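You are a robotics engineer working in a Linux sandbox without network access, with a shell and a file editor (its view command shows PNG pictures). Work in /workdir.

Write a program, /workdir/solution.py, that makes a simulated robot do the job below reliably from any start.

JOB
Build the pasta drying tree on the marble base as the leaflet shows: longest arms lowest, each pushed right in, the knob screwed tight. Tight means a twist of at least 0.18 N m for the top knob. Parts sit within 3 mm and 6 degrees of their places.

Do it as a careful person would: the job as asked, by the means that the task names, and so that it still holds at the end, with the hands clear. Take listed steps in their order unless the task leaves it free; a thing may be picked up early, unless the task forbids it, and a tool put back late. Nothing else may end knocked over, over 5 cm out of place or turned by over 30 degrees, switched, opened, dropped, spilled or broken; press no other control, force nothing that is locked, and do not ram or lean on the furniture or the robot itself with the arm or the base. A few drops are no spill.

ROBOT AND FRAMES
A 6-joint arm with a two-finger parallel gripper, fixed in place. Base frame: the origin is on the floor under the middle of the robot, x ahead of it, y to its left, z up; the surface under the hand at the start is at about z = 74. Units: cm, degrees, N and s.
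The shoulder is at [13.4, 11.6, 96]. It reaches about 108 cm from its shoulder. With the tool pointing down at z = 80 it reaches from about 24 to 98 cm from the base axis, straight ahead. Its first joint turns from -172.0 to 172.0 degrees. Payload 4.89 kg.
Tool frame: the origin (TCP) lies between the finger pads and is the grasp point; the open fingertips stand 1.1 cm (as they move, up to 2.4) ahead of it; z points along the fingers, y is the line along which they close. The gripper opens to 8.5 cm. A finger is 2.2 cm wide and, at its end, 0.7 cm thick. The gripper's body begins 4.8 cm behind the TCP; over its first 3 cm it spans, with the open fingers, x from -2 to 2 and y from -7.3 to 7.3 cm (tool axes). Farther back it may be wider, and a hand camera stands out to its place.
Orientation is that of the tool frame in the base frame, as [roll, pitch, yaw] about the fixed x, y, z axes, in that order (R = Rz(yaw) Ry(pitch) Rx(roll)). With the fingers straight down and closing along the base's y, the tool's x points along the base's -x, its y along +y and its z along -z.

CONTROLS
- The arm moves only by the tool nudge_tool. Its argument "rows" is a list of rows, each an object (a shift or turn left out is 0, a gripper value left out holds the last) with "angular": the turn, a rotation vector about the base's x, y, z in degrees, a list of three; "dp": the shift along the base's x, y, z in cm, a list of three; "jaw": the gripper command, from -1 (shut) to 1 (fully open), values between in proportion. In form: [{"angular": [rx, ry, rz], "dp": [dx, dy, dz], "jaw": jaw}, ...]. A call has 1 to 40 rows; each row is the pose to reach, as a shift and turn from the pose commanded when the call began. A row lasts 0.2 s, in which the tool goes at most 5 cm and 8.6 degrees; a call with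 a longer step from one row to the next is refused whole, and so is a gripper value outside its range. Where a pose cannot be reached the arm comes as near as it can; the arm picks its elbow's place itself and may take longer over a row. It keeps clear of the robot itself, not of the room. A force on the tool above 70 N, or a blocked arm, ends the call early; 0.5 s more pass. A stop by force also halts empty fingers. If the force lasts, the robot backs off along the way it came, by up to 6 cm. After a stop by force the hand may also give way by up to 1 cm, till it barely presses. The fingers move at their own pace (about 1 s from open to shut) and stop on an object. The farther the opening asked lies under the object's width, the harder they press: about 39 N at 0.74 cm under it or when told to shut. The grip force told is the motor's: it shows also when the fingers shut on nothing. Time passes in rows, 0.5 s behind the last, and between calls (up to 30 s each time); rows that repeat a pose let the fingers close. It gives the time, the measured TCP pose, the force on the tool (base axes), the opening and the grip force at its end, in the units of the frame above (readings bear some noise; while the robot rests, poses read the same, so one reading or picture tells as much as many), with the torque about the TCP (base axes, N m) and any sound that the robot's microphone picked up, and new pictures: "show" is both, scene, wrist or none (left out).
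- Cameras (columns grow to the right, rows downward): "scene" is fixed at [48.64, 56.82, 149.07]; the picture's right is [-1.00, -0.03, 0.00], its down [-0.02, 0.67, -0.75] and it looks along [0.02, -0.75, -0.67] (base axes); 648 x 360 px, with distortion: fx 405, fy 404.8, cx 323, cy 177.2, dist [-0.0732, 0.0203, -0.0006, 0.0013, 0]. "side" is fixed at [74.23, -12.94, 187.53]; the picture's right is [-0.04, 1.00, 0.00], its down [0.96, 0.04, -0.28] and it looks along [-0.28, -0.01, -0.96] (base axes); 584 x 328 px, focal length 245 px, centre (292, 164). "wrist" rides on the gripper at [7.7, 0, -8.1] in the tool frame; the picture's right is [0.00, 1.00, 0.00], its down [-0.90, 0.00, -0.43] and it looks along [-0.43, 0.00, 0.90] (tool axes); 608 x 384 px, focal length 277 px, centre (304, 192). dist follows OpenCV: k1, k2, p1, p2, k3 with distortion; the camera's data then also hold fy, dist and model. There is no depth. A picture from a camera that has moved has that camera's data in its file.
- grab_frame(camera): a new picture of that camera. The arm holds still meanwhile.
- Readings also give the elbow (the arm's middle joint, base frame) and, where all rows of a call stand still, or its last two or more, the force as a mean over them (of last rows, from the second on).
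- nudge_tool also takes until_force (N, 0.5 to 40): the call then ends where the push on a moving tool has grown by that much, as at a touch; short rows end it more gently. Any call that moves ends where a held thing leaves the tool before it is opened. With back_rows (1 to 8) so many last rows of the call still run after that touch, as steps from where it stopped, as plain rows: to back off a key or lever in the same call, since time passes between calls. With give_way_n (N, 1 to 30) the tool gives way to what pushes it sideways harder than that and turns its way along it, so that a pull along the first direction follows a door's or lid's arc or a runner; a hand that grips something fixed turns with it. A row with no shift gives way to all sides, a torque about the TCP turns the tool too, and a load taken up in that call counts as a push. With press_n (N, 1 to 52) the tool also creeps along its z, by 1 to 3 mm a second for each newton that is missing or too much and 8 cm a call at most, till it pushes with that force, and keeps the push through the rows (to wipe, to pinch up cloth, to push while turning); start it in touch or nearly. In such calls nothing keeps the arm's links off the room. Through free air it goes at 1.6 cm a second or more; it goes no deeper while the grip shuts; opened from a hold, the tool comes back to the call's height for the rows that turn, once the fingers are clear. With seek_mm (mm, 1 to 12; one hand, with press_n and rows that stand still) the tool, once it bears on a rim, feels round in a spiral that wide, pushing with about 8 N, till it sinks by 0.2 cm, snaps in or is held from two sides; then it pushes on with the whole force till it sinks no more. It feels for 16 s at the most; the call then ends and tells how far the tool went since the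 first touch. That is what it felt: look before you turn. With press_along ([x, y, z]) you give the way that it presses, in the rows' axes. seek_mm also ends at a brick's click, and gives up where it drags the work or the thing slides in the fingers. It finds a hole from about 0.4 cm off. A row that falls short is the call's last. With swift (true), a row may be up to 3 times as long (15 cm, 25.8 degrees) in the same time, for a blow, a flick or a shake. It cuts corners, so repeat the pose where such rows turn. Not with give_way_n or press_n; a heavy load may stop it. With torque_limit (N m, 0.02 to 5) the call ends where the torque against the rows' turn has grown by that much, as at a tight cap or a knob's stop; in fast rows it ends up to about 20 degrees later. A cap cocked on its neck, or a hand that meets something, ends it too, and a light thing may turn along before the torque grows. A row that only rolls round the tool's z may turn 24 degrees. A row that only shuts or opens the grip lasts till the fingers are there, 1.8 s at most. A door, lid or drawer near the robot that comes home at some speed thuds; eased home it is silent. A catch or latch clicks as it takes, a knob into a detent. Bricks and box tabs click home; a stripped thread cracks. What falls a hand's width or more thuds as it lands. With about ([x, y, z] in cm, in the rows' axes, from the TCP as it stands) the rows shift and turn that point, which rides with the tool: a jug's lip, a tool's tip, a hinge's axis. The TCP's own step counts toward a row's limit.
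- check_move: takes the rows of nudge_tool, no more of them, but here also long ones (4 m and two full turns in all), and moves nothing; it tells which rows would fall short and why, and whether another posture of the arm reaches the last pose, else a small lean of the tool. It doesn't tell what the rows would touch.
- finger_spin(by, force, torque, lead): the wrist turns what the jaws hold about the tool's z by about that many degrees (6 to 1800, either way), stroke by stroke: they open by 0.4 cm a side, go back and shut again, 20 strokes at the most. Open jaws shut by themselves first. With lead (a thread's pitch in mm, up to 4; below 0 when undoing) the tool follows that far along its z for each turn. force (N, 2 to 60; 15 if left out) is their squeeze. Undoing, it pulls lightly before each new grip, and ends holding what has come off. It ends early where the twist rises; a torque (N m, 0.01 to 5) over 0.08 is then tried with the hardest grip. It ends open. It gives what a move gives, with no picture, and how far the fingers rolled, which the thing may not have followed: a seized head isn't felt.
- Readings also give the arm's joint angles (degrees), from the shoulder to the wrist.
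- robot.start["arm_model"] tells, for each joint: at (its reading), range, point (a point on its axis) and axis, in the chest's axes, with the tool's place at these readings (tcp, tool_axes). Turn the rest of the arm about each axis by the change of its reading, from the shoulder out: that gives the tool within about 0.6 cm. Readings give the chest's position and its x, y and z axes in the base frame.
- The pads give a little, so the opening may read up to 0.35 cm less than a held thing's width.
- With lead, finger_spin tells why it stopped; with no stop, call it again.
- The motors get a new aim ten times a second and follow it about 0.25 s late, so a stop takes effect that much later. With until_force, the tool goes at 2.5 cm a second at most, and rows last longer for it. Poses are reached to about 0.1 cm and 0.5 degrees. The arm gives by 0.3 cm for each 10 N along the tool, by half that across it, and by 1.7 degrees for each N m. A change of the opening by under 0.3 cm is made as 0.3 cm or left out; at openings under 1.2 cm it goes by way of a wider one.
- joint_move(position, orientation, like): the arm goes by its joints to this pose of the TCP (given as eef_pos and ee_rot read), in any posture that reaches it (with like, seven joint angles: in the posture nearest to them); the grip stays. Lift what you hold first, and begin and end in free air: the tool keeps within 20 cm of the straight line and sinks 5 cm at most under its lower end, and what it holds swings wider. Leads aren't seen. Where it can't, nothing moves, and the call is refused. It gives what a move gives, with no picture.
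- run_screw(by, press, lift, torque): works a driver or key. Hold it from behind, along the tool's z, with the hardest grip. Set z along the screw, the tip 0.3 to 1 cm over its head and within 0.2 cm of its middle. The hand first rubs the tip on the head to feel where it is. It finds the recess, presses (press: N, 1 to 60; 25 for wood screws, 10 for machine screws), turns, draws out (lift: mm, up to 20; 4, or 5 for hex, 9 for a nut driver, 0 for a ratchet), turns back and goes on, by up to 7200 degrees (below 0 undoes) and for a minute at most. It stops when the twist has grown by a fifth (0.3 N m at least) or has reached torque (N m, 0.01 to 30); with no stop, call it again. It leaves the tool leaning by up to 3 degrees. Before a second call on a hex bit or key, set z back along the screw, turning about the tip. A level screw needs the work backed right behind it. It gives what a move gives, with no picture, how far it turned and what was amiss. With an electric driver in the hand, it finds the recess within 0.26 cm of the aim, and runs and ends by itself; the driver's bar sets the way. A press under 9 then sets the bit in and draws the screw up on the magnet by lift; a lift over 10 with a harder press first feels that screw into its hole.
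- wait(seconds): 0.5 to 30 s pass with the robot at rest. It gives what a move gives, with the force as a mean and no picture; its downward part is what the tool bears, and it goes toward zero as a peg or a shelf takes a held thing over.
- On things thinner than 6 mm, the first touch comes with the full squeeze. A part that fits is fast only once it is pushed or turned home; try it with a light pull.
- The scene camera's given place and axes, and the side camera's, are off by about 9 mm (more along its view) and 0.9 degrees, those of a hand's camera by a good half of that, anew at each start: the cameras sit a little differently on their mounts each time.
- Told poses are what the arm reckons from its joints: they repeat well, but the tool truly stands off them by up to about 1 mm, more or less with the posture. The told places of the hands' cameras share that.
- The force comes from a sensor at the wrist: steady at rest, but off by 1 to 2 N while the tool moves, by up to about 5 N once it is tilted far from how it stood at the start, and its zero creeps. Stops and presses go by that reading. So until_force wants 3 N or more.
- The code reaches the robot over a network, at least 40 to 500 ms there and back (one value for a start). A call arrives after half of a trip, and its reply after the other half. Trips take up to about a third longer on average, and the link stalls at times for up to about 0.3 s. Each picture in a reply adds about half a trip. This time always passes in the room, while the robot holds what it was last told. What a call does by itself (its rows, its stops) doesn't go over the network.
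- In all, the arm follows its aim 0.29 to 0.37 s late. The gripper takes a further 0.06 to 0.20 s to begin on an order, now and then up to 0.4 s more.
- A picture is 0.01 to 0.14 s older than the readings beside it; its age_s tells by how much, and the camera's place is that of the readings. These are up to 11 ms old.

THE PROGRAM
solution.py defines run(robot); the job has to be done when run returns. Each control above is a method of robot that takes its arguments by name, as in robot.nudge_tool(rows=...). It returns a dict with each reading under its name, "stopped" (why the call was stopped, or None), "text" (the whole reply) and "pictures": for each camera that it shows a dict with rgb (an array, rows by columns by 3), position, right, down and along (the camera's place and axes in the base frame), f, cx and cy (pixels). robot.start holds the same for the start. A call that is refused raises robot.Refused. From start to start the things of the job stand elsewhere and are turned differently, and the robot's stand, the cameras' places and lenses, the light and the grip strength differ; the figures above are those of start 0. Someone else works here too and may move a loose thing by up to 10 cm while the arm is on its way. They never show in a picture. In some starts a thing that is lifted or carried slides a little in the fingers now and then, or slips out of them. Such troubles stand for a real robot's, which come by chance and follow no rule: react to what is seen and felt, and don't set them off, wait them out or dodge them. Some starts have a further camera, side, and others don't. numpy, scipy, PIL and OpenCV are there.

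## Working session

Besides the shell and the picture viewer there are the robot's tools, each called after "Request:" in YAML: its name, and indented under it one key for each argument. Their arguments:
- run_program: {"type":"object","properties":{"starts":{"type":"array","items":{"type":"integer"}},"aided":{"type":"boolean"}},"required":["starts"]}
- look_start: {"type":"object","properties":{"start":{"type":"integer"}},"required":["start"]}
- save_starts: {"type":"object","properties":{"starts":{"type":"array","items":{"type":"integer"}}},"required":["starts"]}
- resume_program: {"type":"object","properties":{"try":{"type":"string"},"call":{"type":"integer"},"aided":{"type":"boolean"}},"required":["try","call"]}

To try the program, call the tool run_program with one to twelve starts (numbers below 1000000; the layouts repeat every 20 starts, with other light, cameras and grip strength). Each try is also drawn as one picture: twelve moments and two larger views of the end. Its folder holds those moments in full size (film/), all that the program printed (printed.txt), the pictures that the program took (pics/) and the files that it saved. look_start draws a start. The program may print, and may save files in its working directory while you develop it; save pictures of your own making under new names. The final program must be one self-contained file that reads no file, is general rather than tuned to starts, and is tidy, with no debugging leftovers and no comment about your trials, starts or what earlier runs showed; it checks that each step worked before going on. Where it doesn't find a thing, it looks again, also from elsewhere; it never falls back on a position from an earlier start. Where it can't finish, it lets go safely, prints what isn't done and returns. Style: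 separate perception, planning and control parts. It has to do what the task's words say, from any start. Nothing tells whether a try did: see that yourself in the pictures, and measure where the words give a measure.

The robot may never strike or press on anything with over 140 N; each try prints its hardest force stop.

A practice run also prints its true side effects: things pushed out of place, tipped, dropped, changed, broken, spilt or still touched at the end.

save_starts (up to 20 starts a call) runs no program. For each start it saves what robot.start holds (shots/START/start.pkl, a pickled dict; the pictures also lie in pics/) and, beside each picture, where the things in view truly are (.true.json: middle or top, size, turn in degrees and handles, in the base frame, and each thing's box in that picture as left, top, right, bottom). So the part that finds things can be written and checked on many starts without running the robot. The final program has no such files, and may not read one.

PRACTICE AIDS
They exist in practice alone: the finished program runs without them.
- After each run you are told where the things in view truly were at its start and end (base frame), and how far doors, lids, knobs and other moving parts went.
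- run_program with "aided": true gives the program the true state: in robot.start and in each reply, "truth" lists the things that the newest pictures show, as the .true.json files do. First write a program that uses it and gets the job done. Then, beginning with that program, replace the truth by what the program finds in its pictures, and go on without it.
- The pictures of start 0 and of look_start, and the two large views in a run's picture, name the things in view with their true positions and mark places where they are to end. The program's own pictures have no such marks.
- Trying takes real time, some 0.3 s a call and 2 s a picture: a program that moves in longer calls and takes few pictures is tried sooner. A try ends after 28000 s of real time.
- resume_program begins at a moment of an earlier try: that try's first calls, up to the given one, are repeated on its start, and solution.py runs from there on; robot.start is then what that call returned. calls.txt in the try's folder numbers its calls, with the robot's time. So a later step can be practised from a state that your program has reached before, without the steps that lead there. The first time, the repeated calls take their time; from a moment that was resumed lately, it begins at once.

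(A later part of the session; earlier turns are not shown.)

```bash
cd /workdir && cat src/a4_control.py src/a5_job.py dev/rec.py lg.py
```

```text
# ======================================================================================
# Control: moves, the gripper and pictures.
# ======================================================================================

class Arm:
    """Drives the robot and keeps track of where its tool is."""

    def __init__(self, robot):
        self.robot = robot
        self.reply = robot.start
        self.pose, self.looks = self.measured(), 0  # as commanded, and the pictures since it was last in doubt
        self.jaw = WIDEST
        self.hand_camera = HandCamera()

    def measured(self):
        return pose(self.reply["eef_pos"], Rotation.from_euler("xyz", self.reply["ee_rot"], degrees=True).as_matrix())

    @property
    def opening(self):
        return self.reply["grip_width"]

    @property
    def force(self):
        return np.array(self.reply["force"])

    def resume(self):
        """Takes the pose over from the readings, after a call that chose its own end."""
        self.pose, self.looks = self.measured(), 0

    def send(self, poses, **options):
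        """Runs one row for each pose. Returns whether a touch ended the move."""
        while poses:
            rows = []
            for each in poses[:40]:
                swing = turn_vector(each[:3, :3] @ self.pose[:3, :3].T)
                if np.linalg.norm(swing) > 165:
                    break
                rows.append({"dp": (each - self.pose)[:3, 3].tolist(), "angular": swing.tolist(),
                             "jaw": float(np.clip(2 * self.jaw / WIDEST - 1, -1, 1))})
            self.reply = self.robot.nudge_tool(rows=rows, **options)
            self.pose, poses = poses[len(rows) - 1], poses[len(rows):]
            miss = offset(self.pose, self.measured())
            if self.reply["stopped"] or np.linalg.norm(miss[:3]) > 1.0 or np.linalg.norm(miss[3:]) > 3.0:
                self.resume()
                if not options:
                    raise Trouble(self.reply["stopped"] or "the arm fell short of its aim")
                return True
        return False

    def move(self, *goals, step=3.0, **options):
        """Goes straight from goal to goal, by at most step for each row."""
        poses, last = [], self.pose
        for goal in goals:
            change = offset(last, goal)
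            count = int(max(np.linalg.norm(change[:3]) / step, np.linalg.norm(change[3:]) / 6.0)) + 1
            poses += [nudged(last, change * (i + 1) / count) for i in range(count)]
            last = goal
        return self.send(poses, **options)

    def follow(self, corners):
        """Goes through these postures, with a short halt at each."""
        poses = [self.pose]
        for start, end in zip(corners, corners[1:]):
            if np.abs(end - start).max() < 0.01:
                continue
            way = forward(sweep(start, end, 0.4))[0]
            for here, onward in zip(way, way[1:]):
                change = offset(poses[-1], onward)
                if np.linalg.norm(change[:3]) > 4.8 or np.linalg.norm(change[3:]) > 8.3:
                    poses.append(here)
            poses += [way[-1]] * 2
        self.send(poses[1:])

    def seek(self, force):
        """Feels round for a hole straight below, and pushes what is held into it."""
        self.send([self.pose] * 2, press_n=force, press_along=[0, 0, -1], seek_mm=2)
        self.resume()

    def spin(self, degrees, torque):
        """Screws what lies between the fingers further down."""
        self.reply = self.robot.finger_spin(by=degrees, force=20, torque=torque, lead=THREAD_PITCH)
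        self.jaw = self.opening
        self.resume()

    def set_jaws(self, opening):
        self.jaw = opening
        self.send([self.pose])

    def look(self):
        """A picture from the hand camera, once the arm has settled."""
        self.reply = self.robot.nudge_tool(rows=[{}], show="wrist")
        view = View(self.reply["pictures"]["wrist"], self.hand_camera, self.opening)
        self.looks += 1
        self.pose = nudged(self.pose, offset(self.pose, view.tool) / min(self.looks, 5))
        return view


# ======================================================================================
# The job
# ======================================================================================

class Builder:
    """Builds the tree step by step."""

    def __init__(self, robot):
        self.arm = Arm(robot)
        self.site = None
        self.held = None  # the part in the hand, with its pose in the tool frame
        self.surveys = 0
        camera = robot.start["pictures"]["scene"]
        eye, sight = np.array(camera["position"]), np.array(camera["along"])
        middle = eye + sight * (TABLE - eye[2]) / sight[2]
        self.area = upright(middle, azimuth(middle - SHOULDER))  # the fixed camera is aimed at the table

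    def go(self, goal, solids=None):
        """Takes the tool to a pose by a clear way."""
        arm = self.arm
        balls = carrying(self.held) if self.held else np.r_[hand_balls(arm.opening), hand_balls(arm.jaw)]
        arm.follow(route(arm.pose, goal, balls, solids or self.site.solids()))

    # ---- Looking round ----

    def airspace(self, height):
        """The room below this height over the table, where anything may stand."""
        return Solid(upright(SHOULDER * (1, 1, 0) + 140 * self.area[:3, 0], azimuth(self.area[:3, 0])), (100, 200, height))

    def overview(self):
        """Pictures of the whole table from above, each time from other places."""
        self.surveys += 1
        self.arm.jaw = WIDEST
        balls, high = hand_balls(WIDEST), [self.airspace(103)]
        tilts, yaws = np.arange(-20, 56, 5), np.arange(0, 360, 10)
        side = np.sign(place(inverse(self.area), self.arm.pose[:3, 3])[1])
        views = []
        for i, along in enumerate((48, 36, 22, 8, -8, -22, -36, -48)):
            spot = place(self.area, (14 if (i + self.surveys) % 2 else -8, side * along, 0))
            poses = viewpoints(spot, 50, yaws, tilts)
            costs = np.abs(np.tile(tilts, len(yaws)) - 17) + 0.15 * np.abs(joints_for(poses)[:, 5] + 100 * side * np.sign(along))
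            goal = cheapest(poses, costs, balls, high)
            if goal is not None:
                self.go(goal, self.site.solids() + high * bool(views) if self.site else high)
                views.append(self.arm.look())
        return views

    def close_ups(self, shoulder):
        """Pictures of the top of the rod from all round."""
        views, balls = [], hand_balls(WIDEST)
        for yaw in azimuth(SHOULDER - shoulder) + np.arange(135, -141, -55):
            goal = cheapest(viewpoints(shoulder, 10, [yaw], [-20], 110), [0], balls, [self.airspace(103)], -1.5)
            if goal is not None:
                self.go(goal, [self.airspace(101)])
                views.append(self.arm.look())
        self.arm.move(shifted(self.arm.pose, 4 * UP))
        return views

    def explore(self):
        """Calibrates the hand camera and finds the table, the leaflet, the rod and the parts."""
        arm, views = self.arm, []
        arm.move(shifted(arm.pose, (TABLE + 40 - arm.pose[2, 3]) * UP))
        for _ in range(3):
            wide = self.overview()
            views += wide
            arm.hand_camera.cast = float(np.median([warmth(view.smooth[60:230:4, 200:400:4]) for view in wide]))
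            arm.hand_camera.error = calibrate(views)
            top = TopView(wide, self.area, (50, 85))
            table, leaflet, marble = find_table(top), find_leaflet(top), find_marble(top)
            if leaflet is None or marble is None:
                continue
            close = self.close_ups(fit_marble(marble, wide).pose[:3, 3] + ROD_SHOULDER * UP)
            arm.hand_camera.error = calibrate(views + close)
            guess = fit_marble(marble, wide + close).pose @ pose(ROD_SHOULDER * UP)
            rod = fit_rod(guess, close, 0.5, range(0, 90, 5))
            if rod is not None:
                self.site = Site(table, leaflet, rod)
                self.area = shifted(table.frame, table.half[2] * UP)
                return self.take_stock(wide + close)
        raise Trouble("the marble base with its rod, or the leaflet, was not found")

    def take_stock(self, views):
        """Finds the parts that are still loose, with a second look from elsewhere if any is missing."""
        site, kinds = self.site, LEAFLET_STEPS[len(self.site.built):]
        for again in (False, True):
            views = views + self.overview() if again else views
            top = TopView(views, self.area, np.add(site.table.half[:2], 4), site.screens())
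            allowed = top.within(Solid(self.area, site.table.half), -1.0)
            site.loose = find_parts(top, kinds, allowed)
            site.racks = find_racks(top, site.loose, allowed)
            if len(site.loose) == len(kinds):
                break

    # ---- Taking and leaving parts ----

    def take(self, plan, replan):
        """Looks at the part from close by, grips it and lifts it. Returns the plan that it came to."""
        arm, part = self.arm, plan.part
        arm.jaw = jaw_gap(part.kind)
        for _ in range(3):
            self.go(pick_path(plan.pick @ plan.grip)[0])
            found = fit_resting(part, [arm.look()], self.site.screens(), (10, 6, 4, 2, 2))
            if found.outer < 0.6:
                raise Trouble(f"the {part.kind.name} is not where it was")
            change = offset(part.pose, found.pose)
            plan.pick, part.pose = found.pose @ inverse(part.pose) @ plan.pick, found.pose
            if np.linalg.norm(change[:3]) < 0.8 and np.linalg.norm(change[3:]) < 4:
                break
            plan = replan(part)
            if plan is None:
                raise Trouble(f"the {part.kind.name} is out of reach")
        path = pick_path(plan.pick @ plan.grip)
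        arm.move(path[1])
        if arm.move(path[3], step=0.5, until_force=7):
            arm.move(path[0])
            raise Trouble(f"the fingers met something on their way to the {part.kind.name}")
        arm.set_jaws(0)
        self.held = Part(part.kind, inverse(plan.grip))
        self.site.loose.remove(part)
        self.check_grip()
        arm.move(path[4], path[5], step=1.5)
        return plan

    def check_grip(self):
        kind = self.held.kind
        if not 1.3 * kind.radius < self.arm.opening < 2 * kind.radius + 0.3:
            self.held = None
            raise Trouble(f"the {kind.name} is not in the hand")

    def release(self):
        """Opens the fingers and draws them back. Returns the part as it was left."""
        arm, held = self.arm, self.held
        left = Part(held.kind, arm.pose @ held.pose)
        arm.set_jaws(jaw_gap(held.kind))
        self.held = None
        arm.move(backed(arm.pose, 2), backed(arm.pose, HOVER), step=1.5)
        return left

    def measure_held(self, views):
        self.check_grip()
        found = fit_held(self.held.kind, self.held.pose, views)
        if found.outer > 0.4:
            self.held.pose = found.pose

    def tool_for(self, frame):
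        """The tool's pose that brings the held part to this pose."""
        return frame @ inverse(self.held.pose)

    def stage(self, part, later):
        """Moves a part to where it will be within reach."""
        site, arm = self.site, self.arm
        plan = plan_staging(site, part, later, arm.pose)
        if plan is None:
            return
        plan = self.take(plan, lambda seen: plan_staging(site, seen, later, arm.pose))
        self.go(shifted(self.tool_for(plan.put), LIFT * UP))
        self.measure_held([arm.look()])
        arm.move(shifted(self.tool_for(plan.put), 0.8 * UP))
        arm.move(shifted(self.tool_for(plan.put), -0.1 * UP), step=0.1, until_force=4)
        self.release()
        part.pose = plan.put
        site.loose.append(part)

    # ---- Building parts in ----

    def over_stud(self, seat):
        """Measures the rod and the held part against each other and sets the part over the stud; seat is in the rod's frame."""
        site, arm, kind = self.site, self.arm, self.held.kind
        views = []
        for lookout in rod_lookouts(site.rod, self.tool_for(site.rod @ seat)):
            self.go(lookout)
            views.append(arm.look())
        self.measure_held(views)
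        rod = fit_rod(site.rod, views, 0.5, held=self.held.solid(0.1))
        if rod is None:
            raise Trouble("the rod is not where it was")
        site.rod = rod
        above = self.tool_for(entry(kind, rod, rod @ seat, STAND_OFF))
        arm.move(shifted(arm.pose, (above - arm.pose)[2, 3] * UP), above, above)
        arm.move(self.tool_for(entry(kind, rod, rod @ seat, 0.4)))

    def thread(self, seat):
        """Slides the held sleeve or hub down the rod."""
        site, arm, kind = self.site, self.arm, self.held.kind
        self.over_stud(seat)
        start, end = arm.pose, self.tool_for(site.rod @ seat)
        through = shifted(start, -(STUD.length + 1.2) * UP)
        if arm.move(through, step=0.12, until_force=4):
            arm.seek(8)
            if arm.pose[2, 3] > through[2, 3] + 0.4:
                raise Trouble(f"the {kind.name} does not go onto the rod")
        here = arm.pose
        arm.move(shifted(here, (end[2, 3] + 0.5 - here[2, 3]) * UP), step=0.5, until_force=9)
        arm.move(shifted(here, (end[2, 3] - 0.4 - here[2, 3]) * UP), step=0.08, until_force=4)
        if arm.pose[2, 3] > end[2, 3] + 0.3:
            raise Trouble(f"the {kind.name} sticks on the rod")
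        self.release()
        found = fit(kind, site.rod @ seat, [arm.look()], (0.05, 0.05, 0.1, 0.1, 0.1, 3), screens=site.tree()[1:2])
        site.built.append(Part(kind, seat @ upright(0, offset(site.rod @ seat, found.pose)[5])))

    def push_in(self, seat):
        """Pushes the held arm into its socket."""
        site, arm, kind = self.site, self.arm, self.held.kind
        hub = [part for part in site.built if part.kind.family == "hub"][-1]
        socket = inverse(hub.pose) @ seat
        self.go(self.tool_for(entry(kind, site.rod, site.rod @ seat, STAND_OFF)))
        for x, y in (0, 0), (0, 0), (0.2, 0), (-0.2, 0), (0, 0.2), (0, -0.2):
            view = arm.look()
            self.measure_held([view])
            screens = [site.in_room(part).solid(0.05) for part in site.built if part is not hub]
            screens += [site.tree()[1], Part(kind, view.tool @ self.held.pose).solid(0.1)]
            found = fit(hub.kind, site.rod @ hub.pose, [view], (0.08, 0.08, 0.08, 0.2, 0.2, 2), screens=screens)
            aim = found.pose @ socket @ pose((x, y, 0))
            arm.move(self.tool_for(entry(kind, site.rod, aim, 0.4)))
            arm.move(self.tool_for(backed(aim, -0.5)), step=0.1, until_force=3)
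            if offset(aim, arm.pose @ self.held.pose)[2] > -0.3:
                self.release()
                arm.look()
                site.built.append(Part(kind, seat))
                return
            arm.move(self.tool_for(entry(kind, site.rod, aim, STAND_OFF)), step=0.5)
        raise Trouble(f"the {kind.name} does not go into its socket")

    def screw_on(self, seat):
        """Sets the knob on the stud and screws it tight."""
        site, arm = self.site, self.arm
        self.over_stud(seat)
        arm.move(shifted(arm.pose, -1.2 * UP), step=0.08, until_force=4)
        arm.look()
        for _ in range(4):
            arm.spin(1800, 0.25)
            arm.look()
        self.release()
        arm.look()
        site.built.append(Part(KNOB, seat))

    def step(self, kind):
        """Fetches a part of this kind and builds it in."""
        site, arm = self.site, self.arm
        parts = next_choice(site, kind)
        plan = parts and plan_part(site, parts, arm.pose)
        if not plan:
            raise Trouble(f"no {kind.name} was found within reach")
        plan = self.take(plan, lambda seen: plan_part(site, [seen], arm.pose))
        build_in = self.push_in if kind.family == "arm" else self.screw_on if kind is KNOB else self.thread
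        build_in(inverse(site.rod) @ plan.put)

    def build(self):
        self.explore()
        for part, later in rehearse(self.site, self.arm.pose):
            self.stage(part, later)
        for kind in LEAFLET_STEPS:
            self.step(kind)


def run(robot):
    Builder(robot).build()


# ---------------- development harness ----------------
import pickle, time, sys, traceback
np.set_printoptions(precision=3, suppress=True, linewidth=170)
_REC = None
def _plain(x):
    if isinstance(x, Kind): return x.name
    if isinstance(x, Part): return ('Part', x.kind.name, x.pose.copy())
    if isinstance(x, Solid): return ('Solid', x.frame, tuple(x.half))
    if isinstance(x, Fit): return ('Fit', x.pose, x.support)
    if isinstance(x, Plan): return ('Plan', _plain(x.part), x.pick, x.grip, x.put, x.cost)
    if isinstance(x, View): return ('View', x.call)
    if isinstance(x, Site): return dict(table=_plain(x.table), leaflet=x.leaflet, rod=x.rod, loose=_plain(x.loose), racks=_plain(x.racks), built=_plain(x.built))
    if isinstance(x, (list, tuple)): return [_plain(y) for y in x]
    if isinstance(x, dict): return {k: _plain(y) for k, y in x.items()}
    return x if isinstance(x, (np.ndarray, float, int, str, bool, np.generic, type(None))) else None
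class Rec:
    def __init__(s, robot):
        s.r = robot; s.start = robot.start; s.Refused = robot.Refused; s.log = [('start', {}, robot.start)]; s.notes = []; s.depth = 0
    def __getattr__(s, name):
        f = getattr(s.r, name)
        def call(**kw):
            try: r = f(**kw)
            except Exception as e:
                s.log.append((name, kw, {'refused': str(e)})); raise
            s.log.append((name, kw, r)); return r
        return call
    def save(s): pickle.dump(s.log, open('log.pkl', 'wb')); pickle.dump(s.notes, open('notes.pkl', 'wb'))
def _trace(name):
    f = globals()[name]
    def g(*a, **k):
        args = _plain(a), _plain(k); _REC.depth += 1
        try: r = f(*a, **k)
        finally: _REC.depth -= 1
        if not _REC.depth: _REC.notes.append((len(_REC.log) - 1, name, args, _plain(r)))
        return r
    globals()[name] = g
def _method(name):
    f = getattr(Builder, name)
    def g(self, *a, **k):
        _REC.notes.append((len(_REC.log) - 1, '>' + name, _plain(a), dict(site=_plain(self.site), held=_plain(self.held), pose=self.arm.pose, jaw=self.arm.jaw, area=self.area, cam=(self.arm.hand_camera.error, self.arm.hand_camera.cast))))
        try: return f(self, *a, **k)
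        except Trouble as e:
            if not hasattr(e, 'noted'): e.noted = 1; _REC.notes.append((len(_REC.log) - 1, '!' + name, str(e), None))
            raise
    setattr(Builder, name, g)
_init = View.__init__
def _view(s, *a): _init(s, *a); s.call = len(_REC.log) - 1
View.__init__ = _view
for _n in ('fit', 'fit_held', 'fit_rod', 'fit_resting', 'find_parts', 'plan_part', 'plan_staging', 'calibrate', 'find_marble', 'find_leaflet'): _trace(_n)
for _n in ('explore', 'take_stock', 'take', 'stage', 'thread', 'push_in', 'screw_on', 'step', 'recover', 'inspect', 'finish'):
    if hasattr(Builder, _n): _method(_n)
_run = run
def run(robot):
    global _REC
    _REC = robot = Rec(robot)
    try: (globals().get('experiment') or _run)(robot)
    except Exception: print(traceback.format_exc()[-500:])
    finally: robot.save()
from env import *
def notes(r): return pickle.load(open(f'/workdir/runs/{r}/notes.pkl','rb'))
def f3(v,n=2): return ' '.join(f'{x:.{n}f}' for x in np.ravel(v))
def show(r,a=0,b=9999,calls=True):
    L=getlog(r);N=notes(r)
    for i in range(a,min(b+1,len(L))):
        n,k,x=L[i]
        if calls and i:
            o=' '.join(f'{q}={k[q]}' for q in k if q not in('rows','show','press_along'))
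            w=k.get('rows',[{}]);d=w[-1].get('dp',(0,0,0))
            if 'refused' in x: print(i,'REFUSED',x['refused'])
            else: print(i,f"{x['time_s']:.0f}s",'look' if k.get('show') else f"{len(w)}r[{f3(d,1)}] {o}",'@',f3(x['eef_pos']),'F',f3(x['force'],1),f"w{x['grip_width']:.2f}",(x['stopped'] or '')[:70])
        for c,name,args,res in N:
            if c!=i: continue
            if name[0]=='!': print('   ',name,args)
            elif name[0]=='>':
                if name in('>step','>stage','>recover'): print('   ',name,args[0] if name!='>stage' and args else '')
            elif name in('fit','fit_held'): print('   ',name,args[0][0],f3(offset(args[0][1],res[1])),'|',f3(res[2]))
            elif name=='fit_resting': print('   ',name,f3(offset(args[0][0][2],res[1])),'|',f3(res[2]))
            elif name=='fit_rod': print('   ',name,None if res is None else f3(offset(args[0][0],res)))
            elif name=='find_parts': print('   ',name,len(res),'of',len(args[0][1]))
            elif name.startswith('plan') and i>31: print('   ',name,res and f"tilt {np.degrees(np.arccos(-(res[2]@res[3])[2,2].clip(-1,1))):.0f} roll {np.degrees(np.arcsin((res[4]@res[3])[2,1])):.0f} cost {res[5]:.1f}")
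def cam(r):
    c=[x[3]['cam'] for x in notes(r) if x[1][0]=='>'][-1];return HandCamera(*c)
def view(r,i,L=None):
    x=(L or getlog(r))[i][2];return View(x['pictures']['wrist'],cam(r),x['grip_width'])
if __name__=='__main__': show(sys.argv[1],*map(int,sys.argv[2:]))
```

```bash
cd /workdir && cat env.py vw.py tr.py t_plan.py; cat dev/lib0.py | head -130; ls runs | tr '\n' ' '; ls runs/016_start4 runs/016_start4/film; cat runs/016_start4/printed.txt | head -40
```

```text
import glob,pickle,time,sys,os
for f in sorted(glob.glob('/workdir/src/a*.py')): exec(compile(open(f).read(),f,'exec'))
from vw import grid,crop
from tr import truth
np.set_printoptions(precision=3,suppress=True,linewidth=170)
def getlog(r): return pickle.load(open(f'/workdir/runs/{r}/log.pkl','rb'))
def views(r,mount=None):
    mount=mount or HandCamera()
    return [View(x['pictures']['wrist'],mount,x['grip_width']) for n,k,x in getlog(r)[1:] if 'wrist' in (x.get('pictures') or {})]
ST=[0,1,2,4,5,7,10,11,13,15,16,18]
def cviews(s):
    r=f'014_start{s}';m=HandCamera();V=views(r,m);f=f'/workdir/runs/{r}/mount.npy'
    if not os.path.exists(f): np.save(f,calibrate(V[:16]))
    m.error=np.load(f);m.cast=float(np.median([warmth(v.smooth[60:230:4,200:400:4]) for v in V[:8]]));return V
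class Zoom:
    def __init__(s,v,c,w,h,k,gain=1):
        s.x,s.y,s.k=int(c[0]-w/2),int(c[1]-h/2),k
        im=cv2.getRectSubPix(v.rgb,(w,h),(s.x+(w-1)/2,s.y+(h-1)/2))
        if gain!=1: im=np.uint8(255*(im/255)**(1/gain))
        s.im=cv2.resize(im,None,fx=k,fy=k,interpolation=cv2.INTER_CUBIC)
    def xy(s,p): return np.int32(((np.array(p)-(s.x,s.y)+.5)*s.k-.5)*16)
    def dots(s,P,col=(0,255,0),r=1):
        for p in np.reshape(P,(-1,2)): cv2.circle(s.im,tuple(map(int,s.xy(p))),int(r*16),col,-1,cv2.LINE_AA,4)
    def line(s,P,col=(0,255,0),closed=False): cv2.polylines(s.im,[s.xy(P)],closed,col,1,cv2.LINE_AA,4)
    def text(s,t): cv2.putText(s.im,str(t),(3,16),0,.5,(255,0,255),1,cv2.LINE_AA)

def draw(z,v,kind,frame,held=False):
    if held: frame=v.tool@frame
    S=contour(kind,place(inverse(frame),v.camera[:3,3]));P=place(frame,S[:,:3]);h=behind_fingers(v,P)
    for k,c in enumerate(((0,255,0),(0,255,255),(255,0,0))): z.dots(v.project(P[(S[:,9]==k)&~h]),c)
def oldviews(r,s=0):
    from vw import load
    m=cviews(s)[0].hand_camera
    return [View(p,m,p['grip_width']) for p in load(r)]
import pickle,cv2,numpy as np,sys
def grid(ims,n,out='v/a.png'):
    h=max(i.shape[0] for i in ims);w=max(i.shape[1] for i in ims)
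    ims=[np.pad(i,((0,h-i.shape[0]),(0,w-i.shape[1]),(0,0))) for i in ims]
    ims+=[ims[0]*0]*(-len(ims)%n)
    cv2.imwrite(out,np.vstack([np.hstack(ims[i:i+n]) for i in range(0,len(ims),n)])[...,::-1])
def crop(im,x,y,w,h,k): return cv2.resize(im[max(0,y):y+h,max(0,x):x+w],None,fx=k,fy=k,interpolation=cv2.INTER_CUBIC)
def load(r): return pickle.load(open(f'runs/{r}/shots.pkl','rb'))
import json,glob,numpy as np
def truth(s):
    out={}
    for f in glob.glob(f'shots/{s}/pics/*.true.json'):
        for t in json.load(open(f))['things']:
            out[(t['name'],tuple(t['centre']))]=t
    return list(out.values())
if __name__=='__main__':
  for s in range(20):
    T=truth(s)
    print('--',s,len(T))
    print('; '.join(f"{t['name']} {t['centre'][0]:.0f},{t['centre'][1]:.0f} y{t['yaw']:.0f}" for t in sorted(T,key=lambda t:t['name']) if 'arm' not in t['name']))
    if s<4: print('; '.join(f"{t['name']} {t['centre']} y{t['yaw']:.0f}" for t in sorted(T,key=lambda t:t['centre'][0]) if 'arm' in t['name']))
  print({(t['name'],tuple(t['size']),tuple(t['foot_top_z'])) for s in range(20) for t in truth(s)})
from env import *
S=pickle.load(open('v/scene.pkl','rb'));R=pickle.load(open('v/rods.pkl','rb'))
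PP=pickle.load(open('v/parts.pkl','rb'));K={k.name:k for k in LEAFLET_STEPS}
tl=lambda T:f"{np.degrees(np.arccos(-T[2,2]-0) if T[2,2]>-1 else 0):.0f}"
for s in [int(a) for a in sys.argv[1:]] or ST:
    m,l,t=S[s];site=Site(Solid(*t),l,R[s]);site.loose=[Part(K[n],p) for n,p in PP[s][0]];site.racks=[Solid(*r) for r in PP[s][1]]
    tool=pose([51,-13,114],leaning(180,0));o=[];t0=time.time();rows=0
    def rt(a,b,balls,w):
        try: route(a,b,balls,site.solids())
        except Trouble as e: o.append('[route '+w+']');pickle.dump((a,b,balls,[(x.frame,x.half) for x in site.solids()]),open(f'v/route{s}.pkl','wb'))
    for part,later in rehearse(site,tool):
        p=plan_staging(site,part,later,tool)
        if p is None: o.append('[stage '+part.kind.name+']');continue
        pk=pick_path(p.pick@p.grip);pt=pick_path(p.put@p.grip);rt(tool,pk[0],hand_balls(jaw_gap(part.kind)),'to');site.loose.remove(part)
        rt(pk[-1],pt[-1],carrying(Part(part.kind,inverse(p.grip))),'with');tool=pt[0];part.pose=p.put;site.loose.append(part);o.append(f"S({part.kind.name} {tl(pk[3])}:{p.cost:.0f})")
    for kind in LEAFLET_STEPS:
        parts=next_choice(site,kind)
        p=parts and plan_part(site,parts,tool)
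        if not p: o.append('['+kind.name+(' noplan]' if parts else ' missing]'));site.built.append(Part(kind,site.seats(kind)[0]));continue
        pk=pick_path(p.pick@p.grip);pt=put_path(kind,site.rod,p.put,p.grip)
        rt(tool,pk[0],hand_balls(jaw_gap(kind)),'to');site.loose.remove(p.part)
        rt(pk[-1],pt[0],carrying(Part(kind,inverse(p.grip))),'with');tool=pt[-1]
        site.built.append(Part(kind,inverse(site.rod)@p.put))
        o.append(tl(pk[3])+(f"r{np.degrees(np.arcsin(pt[4][2,1])):.0f}" if abs(pt[4][2,1])>.1 else '')+f":{p.cost:.0f}")
    print(s,' '.join(o),round(time.time()-t0),flush=True)
import numpy as np, pickle, cv2
from scipy.spatial.transform import Rotation as Rot
np.set_printoptions(precision=3,suppress=True,linewidth=160)
def unit(v): v=np.asarray(v,float); return v/np.linalg.norm(v)
def rot(v): return Rot.from_rotvec(np.radians(v)).as_matrix()
def rv(R): return np.degrees(Rot.from_matrix(R).as_rotvec())
def eul(e): return Rot.from_euler('xyz',e,degrees=True).as_matrix()
def down(yaw,tilt=0):
    "camera side (tool x) points to azimuth yaw"
    return rot([0,0,yaw])@np.diag([1.,-1,-1])@rot([0,tilt,0])
CAM_P=np.array([7.7,0,-8.1]); CAM_R=np.array([[0,1,0],[-.9026,0,-.4304],[-.4304,0,.9026]]).T
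def cam_pose(pos,target,dn):
    a=unit(np.array(target,float)-pos); r=unit(np.cross(dn,a)); d=np.cross(a,r)
    R=np.c_[r,d,a]@CAM_R.T
    return np.array(pos)-R@CAM_P,R
class Arm:
    def __init__(s,robot):
        s.r=robot; s.last=robot.start; s.sync(); s.jaw=1.; s.shots=[]
    def sync(s):
        s.p=np.array(s.last['eef_pos'],float); s.R=eul(s.last['ee_rot'])
    def rows(s,way,step=4.5,turn=8.):
        rows=[];p0,R0=s.p,s.R
        for p,R in way:
            p=np.array(p,float);w=rv(R@R0.T)
            n=max(1,int(np.ceil(max(np.linalg.norm(p-p0)/step,np.linalg.norm(w)/turn))))
            for i in range(1,n+1):
                rows.append((p0+(p-p0)*i/n,rot(w*i/n)@R0))
            p0,R0=p,R
        return rows
    def go(s,way,jaw=None,step=4.5,turn=8.,hold=0,log=False,**kw):
        if jaw is not None: s.jaw=jaw
        rows=s.rows(way,step,turn); rows+=[rows[-1]]*hold
        while rows:
            ch,rows=rows[:40],rows[40:]
            s.last=s.r.nudge_tool(rows=[dict(dp=(p-s.p).tolist(),angular=rv(R@s.R.T).tolist(),jaw=s.jaw) for p,R in ch],**kw)
            s.p,s.R=ch[-1]
            if log: s.log()
            if s.last['stopped']:
                s.sync(); break
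        return s.last
    def log(s,tag=''):
        l=s.last
        print(tag,'t',l['time_s'],'p',l['eef_pos'],'err',np.array(l['eef_pos'])-s.p,rv(eul(l['ee_rot'])@s.R.T),'F',l['force'],'T',l['torque'],'w',l['grip_width'],l['grasp_force'],'q',l['joint angles'])
    def grip(s,jaw,hold=0): return s.go([(s.p,s.R)],jaw=jaw,hold=hold)
    def shot(s,tag='',cam='wrist'):
        r=s.r.grab_frame(camera=cam); pic=dict(r['pictures'][cam]); pic['tag']=tag
        for k in ('eef_pos','ee_rot','grip_width','truth'): pic[k]=r.get(k,s.last.get(k))
        s.shots.append(pic); pickle.dump(s.shots,open('shots.pkl','wb')); return r
EZ=np.array([0,0,1.]); S0=np.array([6,0,96.])
L1,L2,D4,D5,D6=42.5,39.2,13.4,10.,24.21
LO=np.array([-170,-95,2,-66,-170,-175.]);HI=np.array([170,112,164,273,170,175.])
def fk(q):
    q1,q2,q3,q4,q5,q6=np.radians(q)
    ex=np.array([np.cos(q1),np.sin(q1),0]);ey=np.cross(EZ,ex)
    E=S0+L1*(np.sin(q2)*ex+np.cos(q2)*EZ)+.7*ey
    W1=E+L2*(np.sin(q2+q3)*ex+np.cos(q2+q3)*EZ)
    ph=q2+q3-q4;a=np.cos(ph)*ex-np.sin(ph)*EZ;d=-np.sin(ph)*ex-np.cos(ph)*EZ
    W2=W1+12.7*ey;W=W2+D5*a
    z=d*np.sin(q5)+ey*np.cos(q5);x=-a*np.cos(q6)+np.cross(z,-a)*np.sin(q6)
    return W+D6*z,np.c_[x,np.cross(z,x),z],(E,W1,W2,W)
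def ik(p,R):
    z=R[:,2];W=np.array(p)-D6*z-S0;r=np.hypot(W[0],W[1])
    q1=np.arctan2(W[1],W[0])-np.arcsin(D4/r)
    ex=np.array([np.cos(q1),np.sin(q1),0]);ey=np.cross(EZ,ex)
    q5=np.arccos(z@ey);ph=np.arctan2(-z@ex,-z[2]);a=np.cos(ph)*ex-np.sin(ph)*EZ
    V=W-D5*a;u,v=V@ex,V[2];c=(u*u+v*v-L1*L1-L2*L2)/(2*L1*L2)
    if abs(c)>1: return None
    q3=np.arccos(c);q2=np.arctan2(u,v)-np.arctan2(L2*np.sin(q3),L1+L2*c)
    q6=np.arctan2(R[:,0]@np.cross(z,-a),R[:,0]@-a)
    q=np.degrees([q1,q2,q3,q2+q3-ph,q5,q6])
    return q if np.all(q>LO+1) and np.all(q<HI-1) else None
def jgo(s,p,R,**kw):
    q0,q1=ik(s.p,s.R),ik(p,R)
    if q1 is None: print('NO IK',p);return False
    n=int(np.abs(q1-q0).max()/1.)+2
    P=[fk(q0+(q1-q0)*t)[:2] for t in np.linspace(0,1,n)]
    way=[];lp,lR=s.p,s.R
    for i in range(1,n):
        if i==n-1 or np.linalg.norm(P[i+1][0]-lp)>4.4 or np.linalg.norm(rv(P[i+1][1]@lR.T))>7.9:
            way.append(P[i]);lp,lR=P[i]
    s.go(way,**kw);return True
Arm.jgo=jgo
def look(target,yaw,lean,dist):
    "camera looks at target, along azimuth yaw leaning lean deg from straight down (lean<0: looks back towards fingers)"
    R=down(yaw,25.5+lean);a=R@CAM_R[:,2]
    return np.array(target)-a*dist-R@CAM_P,R
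def visit(s,p,R,zsafe=110,**kw):
    if ik(p,R) is None: print('NO IK',p);return False
    if s.p[2]<zsafe: s.go([(np.r_[s.p[:2],zsafe],s.R)])
    s.jgo(np.r_[p[:2],max(zsafe,p[2])],R)
    s.go([(p,R)],hold=1,**kw);return True
Arm.visit=visit
def spheres(q):
    p,R,(E,W1,W2,W)=fk(q)
    T=np.array([[0,4.6,0,1.5],[0,-4.6,0,1.5],[0,5.5,-4,2.5],[0,-5.5,-4,2.5],[0,0,-8,4],[0,0,-12,4.5],[0,0,-18,4.5],[7.7,0,-9,3.2]])
    C=[np.r_[p+R@t[:3],t[3]] for t in T]+[np.r_[W,6],np.r_[W2,6],np.r_[W1,6],np.r_[(W1+W2)/2,6]]+[np.r_[W1+(E-W1)*t,5] for t in (.2,.4,.6)]
    return np.array(C)
def obst0():
    P=[[57.3,-23.8,z] for z in np.arange(76,102.2,1)]+[[15.4,-61.5,84]]
    for u in np.linspace(0,1,15):
        for v in np.linspace(0,1,12):
            P.append(np.array([53.3,-42.7,74])+u*np.array([-29.1,-28.3,0])+v*np.array([9.3,-9.1,26.5]))
    return np.array(P)
def clear(p,R,P=None):
    q=ik(p,R)
    if q is None: return -99
    C=spheres(q);P=obst0() if P is None else P
    return min((np.linalg.norm(C[:,None,:3]-P,axis=2)-C[:,3:]).min(),(C[2:,2]-C[2:,3]-77).min())
def colclear(p,R): return min(clear(p+[0,0,h],R) for h in np.arange(0,max(1,112-p[2]),2))
def hdir(y): return np.array([np.cos(np.radians(y)),np.sin(np.radians(y)),0])
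def tru(r,name,near=None):
    T=[t for t in (r.get('truth') or []) if name in t['name']]
    if near is not None: T=sorted(T,key=lambda t:np.linalg.norm(np.array(t['centre'])-near))[:1]
    return [(t['name'],t['centre'],t['yaw'],t['tilt'],t['foot_top_z']) for t in T]
def slog(s,tag=''):
    l=s.last
    print(tag,'t',l['time_s'],'p',l['eef_pos'],'e',np.round(np.array(l['eef_pos'])-s.p,2),'F',l['force'],'T',l['torque'],'w',l['grip_width'],'|',(l['stopped'] or '')[:60], *[x for x in l['text'].split('\n') if 'sound' in x or 'hear' in x or 'click' in x])
Arm.log=slog
002_start5 003_start0 004_start0 005_start0 006_start0 007_start0 008_start0 009_start0 010_start0 011_start0 012_start0 013_start3 014_start0 014_start1 014_start10 014_start11 014_start13 014_start15 014_start16 014_start18 014_start2 014_start4 014_start5 014_start7 015_start12 016_start0 016_start4 016_start7 runs/016_start4:
calls.txt
film
film.png
log.pkl
notes.pkl
pics
printed.txt
solution.py

runs/016_start4/film:
00_0s.png
01_20s.png
02_49s.png
03_69s.png
04_114s.png
05_137s.png
06_175s.png
07_209s.png
08_245s.png
09_292s.png
10_370s.png
11_414s.png
 "solution.py", line 1553, in g
    try: return f(self, *a, **k)
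                ~^^^^^^^^^^^^^^^
  File "solution.py", line 1499, in step
    build_in(inverse(site.rod) @ plan.put)
    ~~~~~~~~^^^^^^^^^^^^^^^^^^^^^^^^^^^^^^
  File "solution.py", line 1553, in g
    try: return f(self, *a, **k)
                ~^^^^^^^^^^^^^^^
  File "solution.py", line 1475, in push_in
    raise Trouble(f"the {kind.name} does not go into its socket")
<run_path>.Trouble: the long arm does not go into its socket
```

```bash
cd /workdir && python lg.py 016_start4 60 400 | cut -c1-170
```

```text
60 171s 12r[0.0 -0.0 -0.9] until_force=4 @ 49.73 -28.00 82.47 F -0.3 -3.9 5.4 w2.20 stopped in row 12: the force on the tool changed by as much as was ask
61 172s 1r[0.0 0.0 0.0]  @ 49.74 -28.00 82.47 F -0.6 -3.7 4.5 w5.04 
62 175s 6r[-0.9 -6.0 3.5]  @ 48.72 -34.02 85.91 F -0.4 -2.5 4.1 w5.04 
63 176s look @ 48.74 -34.02 85.91 F -0.7 -2.5 4.1 w5.04 
    fit long sleeve -0.03 0.01 -0.06 -0.01 0.01 -0.00 | 1.00 0.97 0.87
    >step pale hub
    plan_part tilt 53 roll -0 cost 7.6
64 182s 21r[32.1 45.2 -5.2]  @ 80.81 11.23 80.68 F -1.6 -0.6 3.5 w7.64 
65 183s look @ 80.82 11.20 80.75 F -1.4 -1.2 3.3 w7.64 
    fit_resting -0.06 -0.02 -0.02 0.00 0.00 0.23 | 0.78 1.00 0.92
66 185s 2r[-2.0 1.9 -2.2]  @ 78.78 13.05 78.54 F -1.1 -0.4 3.3 w7.64 
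67 187s 8r[-2.0 1.9 -2.1] until_force=7 @ 76.87 14.99 76.46 F -1.4 -0.8 3.3 w7.64 
68 190s 1r[0.0 0.0 0.0]  @ 76.87 14.98 76.47 F -1.5 -1.0 3.3 w5.60 
69 192s 5r[0.0 -0.0 6.0]  @ 76.87 15.01 82.44 F -1.7 -0.7 2.5 w5.60 
70 195s 13r[-20.1 -45.8 17.3]  @ 56.71 -30.81 99.79 F -1.5 0.6 0.4 w5.60 
71 196s look @ 56.72 -30.81 99.80 F -1.4 0.2 0.5 w5.60 
72 198s 3r[-0.2 8.0 -0.0]  @ 56.57 -22.80 99.71 F -1.7 0.0 0.8 w5.60 
73 199s look @ 56.57 -22.80 99.70 F -1.4 0.4 1.0 w5.60 
    fit_held pale hub -0.01 0.12 -0.13 0.02 -0.02 -0.73 | nan 0.91 0.73
    fit_rod 0.03 -0.01 -0.10 0.00 0.00 0.00
74 202s 7r[-5.8 -4.1 6.3]  @ 50.76 -26.85 106.05 F -1.7 0.9 0.5 w5.60 
75 203s 1r[0.0 0.0 -1.1]  @ 50.79 -26.87 104.96 F -1.5 1.0 0.7 w5.60 
76 208s 22r[-0.0 0.0 -2.6] until_force=4 @ 50.79 -26.89 102.44 F -1.6 0.5 1.0 w5.60 
77 215s 26r[0.0 0.0 -13.0] until_force=9 @ 50.75 -26.90 89.44 F -2.4 0.5 2.4 w5.60 
78 218s 12r[0.0 0.0 -0.9] until_force=4 @ 50.76 -26.90 88.89 F -1.7 0.6 1.8 w5.60 stopped in row 10: the force on the tool changed by as much as was ask
79 220s 1r[0.0 0.0 0.0]  @ 50.76 -26.90 88.90 F -1.2 0.8 1.6 w7.56 
80 222s 6r[5.6 0.2 4.2]  @ 56.39 -26.70 93.07 F -1.5 0.8 0.5 w7.56 
81 223s look @ 56.39 -26.71 93.07 F -1.7 0.7 0.6 w7.56 
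    fit pale hub -0.01 -0.00 -0.02 0.01 0.00 -0.91 | 0.94 0.85 1.00
    >step long arm
    plan_part tilt 45 roll -0 cost 3.2
82 226s 10r[18.8 31.4 -10.4]  @ 75.15 4.71 82.67 F -1.2 -0.5 2.7 w2.28 
83 228s look @ 75.14 4.69 82.67 F -1.3 -0.5 2.5 w2.28 
    fit_resting -0.00 -0.06 -0.04 0.08 -0.00 -0.00 | 1.00 1.00 nan
84 229s 2r[-1.7 1.8 -2.5]  @ 73.53 6.44 80.24 F -1.3 -0.7 2.9 w2.28 
85 232s 8r[-1.7 1.8 -2.5] until_force=7 @ 71.80 8.30 77.74 F -1.2 -0.9 2.3 w2.28 
86 233s 1r[0.0 0.0 0.0]  @ 71.80 8.29 77.76 F -0.8 -0.6 2.5 w1.00 
87 235s 5r[0.0 -0.0 6.0]  @ 71.78 8.29 83.75 F -2.0 -0.7 2.4 w1.00 
88 239s 12r[-8.8 -32.9 5.4]  @ 62.97 -24.58 89.11 F -1.0 1.2 0.0 w1.00 
89 240s look @ 62.98 -24.58 89.12 F -0.8 0.7 -0.1 w1.00 
    fit_held long arm -0.00 -0.02 -0.05 -0.15 -0.00 0.00 | 0.63 0.80 nan
    fit pale hub -0.02 0.00 -0.05 -0.04 0.00 0.42 | 1.00 0.91 1.00
90 241s 1r[-1.2 -0.1 -0.0]  @ 61.80 -24.69 89.03 F -0.9 1.3 0.1 w1.00 
91 244s 30r[-2.9 -0.5 -0.0] until_force=3 @ 61.49 -24.81 89.04 F 0.4 1.6 0.2 w1.00 stopped in row 7: the force on the tool changed by as much as was aske
92 245s 3r[1.5 0.3 0.0]  @ 62.87 -24.56 89.06 F -1.3 0.8 0.1 w1.00 
93 246s look @ 62.88 -24.57 89.07 F -1.5 0.3 0.2 w1.00 
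    fit_held long arm -0.00 -0.01 -0.00 -0.10 -0.00 0.00 | 0.71 0.87 nan
    fit pale hub -0.03 0.03 -0.03 -0.03 -0.01 0.81 | 1.00 0.91 1.00
94 248s 1r[-1.1 -0.1 0.0]  @ 61.76 -24.57 89.09 F -1.0 1.2 -0.2 w1.00 
95 250s 30r[-2.8 -0.5 -0.0] until_force=3 @ 61.41 -24.62 89.09 F -0.1 1.2 -0.5 w1.00 stopped in row 7: the force on the tool changed by as much as was aske
96 252s 3r[1.5 0.2 -0.0]  @ 62.85 -24.47 89.08 F -1.5 0.4 -0.4 w1.00 
97 253s look @ 62.86 -24.47 89.09 F -1.6 0.8 -0.1 w1.00 
    fit_held long arm -0.00 0.00 -0.00 0.00 -0.00 0.00 | 0.50 0.73 nan
    fit pale hub -0.05 0.02 -0.02 -0.04 -0.00 0.95 | 1.00 0.90 1.00
98 254s 1r[-1.1 -0.2 0.2]  @ 61.81 -24.64 89.28 F -1.0 0.4 0.4 w1.00 
99 260s 30r[-2.8 -0.6 -0.0] until_force=3 @ 59.49 -25.11 89.26 F -0.1 1.4 0.2 w1.00 stopped in row 27: the force on the tool changed by as much as was ask
100 262s 1r[0.0 0.0 0.0]  @ 59.49 -25.10 89.26 F -0.6 1.4 0.5 w2.28 
101 264s 6r[4.9 0.9 4.9]  @ 64.30 -24.09 94.17 F -1.5 0.7 0.3 w2.28 
102 265s look @ 64.30 -24.11 94.16 F -1.3 0.7 0.7 w2.28 
    >step long arm
    plan_part tilt 33 roll -0 cost 5.6
103 269s 9r[0.5 21.2 -10.4]  @ 64.87 -2.96 83.84 F -0.9 -0.4 1.9 w2.28 
104 270s look @ 64.87 -2.97 83.83 F -0.5 -0.4 2.0 w2.28 
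    fit_resting 0.00 -0.13 -0.04 -0.00 0.00 -0.00 | 0.97 1.00 nan
105 272s 2r[-1.4 1.3 -3.0]  @ 63.54 -1.68 80.87 F -1.2 -0.5 1.8 w2.28 
106 274s 8r[-1.3 1.4 -2.9] until_force=7 @ 62.22 -0.25 77.86 F -1.8 -0.3 2.0 w2.28 
107 276s 1r[0.0 0.0 0.0]  @ 62.23 -0.27 77.89 F -1.4 -0.1 2.1 w1.00 
108 278s 5r[-0.0 0.0 6.0]  @ 62.21 -0.28 83.87 F -1.3 0.0 1.9 w0.96 
109 283s 18r[-10.1 -39.5 5.4]  @ 52.17 -39.81 89.32 F -0.8 -0.8 2.8 w0.96 
110 284s look @ 52.17 -39.81 89.33 F -1.0 -0.9 2.6 w0.96 
    fit_held long arm 0.00 -0.04 0.13 0.01 0.00 0.00 | 0.90 0.43 nan
    fit pale hub 0.06 0.03 0.03 0.02 -0.04 0.88 | 0.95 0.80 1.00
111 285s 1r[0.0 1.1 0.0]  @ 52.20 -38.76 89.30 F -0.8 -1.1 2.1 w0.96 
112 292s 30r[-0.6 2.8 0.0] until_force=3 @ 51.71 -36.26 89.32 F -0.6 -2.2 1.9 w0.96 stopped in row 29: the force on the tool changed by as much as was ask
113 293s 1r[0.0 0.0 0.0]  @ 51.71 -36.26 89.32 F -0.8 -1.5 2.4 w2.28 
114 296s 6r[0.7 -3.8 5.9]  @ 52.45 -40.01 95.22 F -1.3 -0.7 1.9 w2.28 
115 297s look @ 52.46 -40.01 95.21 F -1.7 -0.6 1.7 w2.28 
    >step long arm
    plan_part tilt 33 roll 0 cost 5.6
116 299s 7r[-21.9 -8.2 -11.5]  @ 30.53 -48.18 83.72 F -1.3 -0.3 0.8 w2.28 
117 300s look @ 30.54 -48.17 83.72 F -1.2 0.4 0.9 w2.28 
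    fit_resting 0.00 0.09 -0.03 -0.22 -0.00 -0.00 | 1.00 1.00 nan
118 302s 2r[-1.7 1.0 -2.9]  @ 28.86 -47.11 80.81 F -0.4 -0.1 1.5 w2.28 
119 305s 8r[-1.6 1.1 -2.9] until_force=7 @ 27.32 -46.04 77.90 F -1.6 -0.3 2.1 w2.28 
120 306s 1r[0.0 0.0 0.0]  @ 27.34 -46.05 77.91 F -1.6 -0.1 1.7 w1.00 
121 308s 5r[-0.0 0.0 6.0]  @ 27.33 -46.02 83.86 F -1.6 -0.4 0.9 w1.00 
122 314s 24r[20.2 32.0 5.4]  @ 47.63 -14.03 89.29 F 0.7 0.1 -2.2 w1.00 
123 316s look @ 47.61 -14.03 89.29 F 0.7 0.1 -2.1 w1.00 
    fit_held long arm -0.01 -0.03 -0.09 -0.12 -0.01 0.00 | 0.89 1.00 nan
    fit pale hub -0.04 -0.06 0.03 0.02 0.01 1.15 | 1.00 0.76 1.00
124 317s 1r[0.0 -1.3 0.0]  @ 47.58 -15.30 89.28 F 0.9 -0.2 -1.7 w1.00 
125 319s 29r[0.6 -2.8 0.0] until_force=3 @ 47.60 -15.62 89.27 F 1.0 1.4 -1.9 w1.00 stopped in row 6: the force on the tool changed by as much as was aske
126 321s 3r[-0.2 1.4 0.1]  @ 47.48 -14.22 89.36 F 0.8 0.0 -2.3 w1.00 
127 322s look @ 47.48 -14.22 89.36 F 0.6 -0.2 -2.0 w1.00 
    fit_held long arm -0.00 -0.01 -0.00 -0.05 -0.01 0.00 | 0.94 0.86 nan
    fit pale hub -0.03 -0.06 0.01 0.03 0.01 1.21 | 0.95 0.79 1.00
128 324s 1r[0.1 -1.1 -0.0]  @ 47.55 -15.30 89.37 F 1.0 0.3 -2.4 w1.00 
129 325s 30r[0.6 -2.8 0.0] until_force=3 @ 47.60 -15.61 89.30 F 0.7 1.5 -2.3 w1.00 stopped in row 6: the force on the tool changed by as much as was aske
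130 327s 3r[-0.2 1.4 0.0]  @ 47.42 -14.25 89.35 F 1.4 -0.2 -2.3 w1.00 
131 328s look @ 47.42 -14.25 89.35 F 0.8 -0.3 -2.6 w1.00 
    fit_held long arm -0.00 -0.00 0.00 0.00 -0.00 0.00 | 0.90 0.86 nan
    fit pale hub -0.03 -0.06 0.01 0.03 0.02 1.33 | 1.00 0.81 1.00
132 330s 1r[0.1 -1.1 0.2]  @ 47.54 -15.31 89.56 F 1.4 0.3 -2.4 w1.00 
133 336s 30r[0.6 -2.8 0.0] until_force=3 @ 48.02 -17.59 89.53 F 0.3 0.8 -2.2 w1.00 stopped in row 26: the force on the tool changed by as much as was ask
134 337s 1r[0.0 0.0 0.0]  @ 48.02 -17.59 89.53 F 0.8 0.5 -2.0 w2.28 
135 339s 6r[-0.8 3.8 5.9]  @ 47.25 -13.89 95.40 F 1.0 -0.5 -2.2 w2.28 
136 340s look @ 47.26 -13.89 95.40 F 1.1 -0.6 -2.2 w2.28 
    >step long arm
    plan_part tilt 33 roll 0 cost 6.4
137 347s 24r[-20.4 -39.6 -11.6]  @ 26.88 -53.44 83.75 F -1.1 -0.3 1.5 w2.28 
138 348s look @ 26.90 -53.43 83.75 F -1.1 -0.4 1.4 w2.28 
    fit_resting 0.00 0.12 -0.05 -0.18 -0.00 -0.00 | 1.00 1.00 nan
139 350s 2r[-1.7 1.0 -2.9]  @ 25.21 -52.42 80.84 F -1.3 -0.5 1.5 w2.28 
140 352s 8r[-1.6 1.1 -2.9] until_force=7 @ 23.56 -51.30 77.89 F -1.0 -0.1 1.7 w2.28 
141 354s 1r[0.0 0.0 0.0]  @ 23.57 -51.30 77.89 F -1.2 -0.4 2.1 w1.00 
142 356s 5r[-0.0 0.0 6.0]  @ 23.58 -51.31 83.86 F -1.1 -0.6 1.1 w1.00 
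143 362s 22r[13.4 22.1 5.4]  @ 37.04 -29.21 89.32 F 1.3 -2.0 1.1 w0.96 
144 363s look @ 37.04 -29.20 89.32 F 1.3 -2.0 0.8 w0.96 
    fit_held long arm 0.03 -0.04 0.77 -0.07 2.91 0.00 | 0.74 0.29 nan
    fit pale hub 0.01 -0.02 0.01 -0.05 0.00 1.27 | 0.90 0.85 1.00
145 364s 1r[1.2 -0.0 -0.0]  @ 38.15 -29.25 89.31 F 0.7 -2.0 0.3 w0.96 
146 370s 29r[2.8 0.6 0.0] until_force=3 @ 40.17 -28.88 89.35 F 1.4 -1.4 0.1 w0.96 stopped in row 24: the force on the tool changed by as much as was ask
147 372s 7r[-3.1 -0.6 -0.0]  @ 37.09 -29.45 89.32 F 1.3 -1.6 0.0 w0.96 
148 373s look @ 37.09 -29.44 89.32 F 1.4 -1.9 0.0 w0.96 
    fit_held long arm -0.04 -0.03 0.74 0.03 3.89 0.00 | 0.74 0.36 nan
    fit pale hub 0.04 -0.03 0.01 -0.05 0.00 1.15 | 0.95 0.83 1.00
149 375s 1r[1.1 0.2 0.0]  @ 38.20 -29.20 89.31 F 0.7 -1.4 0.1 w0.96 
150 380s 30r[2.8 0.6 0.0] until_force=3 @ 39.98 -28.89 89.33 F 0.5 -1.9 0.6 w0.96 stopped in row 22: the force on the tool changed by as much as was ask
151 382s 6r[-2.9 -0.5 -0.0]  @ 37.11 -29.41 89.31 F 1.7 -1.9 -0.3 w0.96 
152 383s look @ 37.11 -29.40 89.31 F 1.6 -1.9 0.1 w0.96 
    fit_held long arm -0.04 -0.03 0.71 0.03 3.63 0.00 | 0.73 0.36 nan
    fit pale hub 0.05 -0.03 0.01 -0.05 -0.00 1.18 | 1.00 0.83 1.00
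153 385s 1r[1.0 0.2 0.2]  @ 38.17 -29.21 89.52 F 1.3 -1.7 -0.3 w0.96 
154 387s 30r[2.8 0.6 0.0] until_force=3 @ 38.61 -29.10 89.52 F 0.7 -1.9 0.5 w0.96 stopped in row 8: the force on the tool changed by as much as was aske
155 389s 4r[-1.5 -0.3 -0.0]  @ 37.13 -29.48 89.49 F 1.6 -2.3 0.3 w0.96 
156 390s look @ 37.14 -29.47 89.49 F 1.3 -2.3 0.6 w0.96 
    fit_held long arm -0.04 -0.03 0.71 -0.03 2.89 0.00 | 0.71 0.43 nan
    fit pale hub 0.06 -0.07 0.03 -0.05 0.00 1.39 | 0.94 0.97 1.00
157 392s 1r[0.5 0.1 -0.3]  @ 37.60 -29.38 89.30 F 1.4 -2.0 -0.1 w0.96 
158 395s 30r[2.8 0.6 0.0] until_force=3 @ 38.71 -29.08 89.23 F 0.4 -2.3 -0.4 w0.96 stopped in row 15: the force on the tool changed by as much as was ask
159 397s 5r[-2.2 -0.5 0.0]  @ 36.57 -29.72 89.22 F 1.4 -1.0 0.5 w0.96 
160 399s look @ 36.58 -29.71 89.22 F 1.6 -1.2 0.2 w0.96 
    fit_held long arm -0.04 -0.00 0.94 -0.06 2.01 0.00 | 0.74 0.23 nan
    fit pale hub 0.06 -0.09 0.03 -0.05 -0.00 1.21 | 1.00 0.81 1.00
161 400s 1r[1.1 0.1 0.2]  @ 37.64 -29.50 89.49 F 0.6 -1.9 -0.1 w0.96 
162 404s 30r[2.8 0.6 0.0] until_force=3 @ 38.73 -29.28 89.47 F -0.3 -1.9 -0.6 w0.96 stopped in row 15: the force on the tool changed by as much as was ask
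163 406s 5r[-2.1 -0.5 -0.0]  @ 36.63 -29.74 89.47 F 1.0 -1.6 -0.3 w0.96 
164 407s look @ 36.62 -29.79 89.49 F 1.2 -1.5 -0.2 w0.96 
    fit_held long arm -0.06 -0.00 0.82 0.03 2.21 0.00 | 0.73 0.38 nan
    fit pale hub 0.06 -0.09 0.03 -0.05 -0.00 1.30 | 0.78 0.81 1.00
165 408s 1r[1.0 0.6 -0.0]  @ 37.60 -29.10 89.36 F 0.2 -2.5 0.7 w0.96 
166 412s 29r[2.8 0.6 0.0] until_force=3 @ 38.67 -28.92 89.36 F -0.9 -1.9 -0.4 w0.96 stopped in row 14: the force on the tool changed by as much as was ask
167 414s 5r[-2.1 -0.5 0.1]  @ 36.56 -29.32 89.48 F 1.4 -1.3 0.5 w0.96 
    !push_in the long arm does not go into its socket
```

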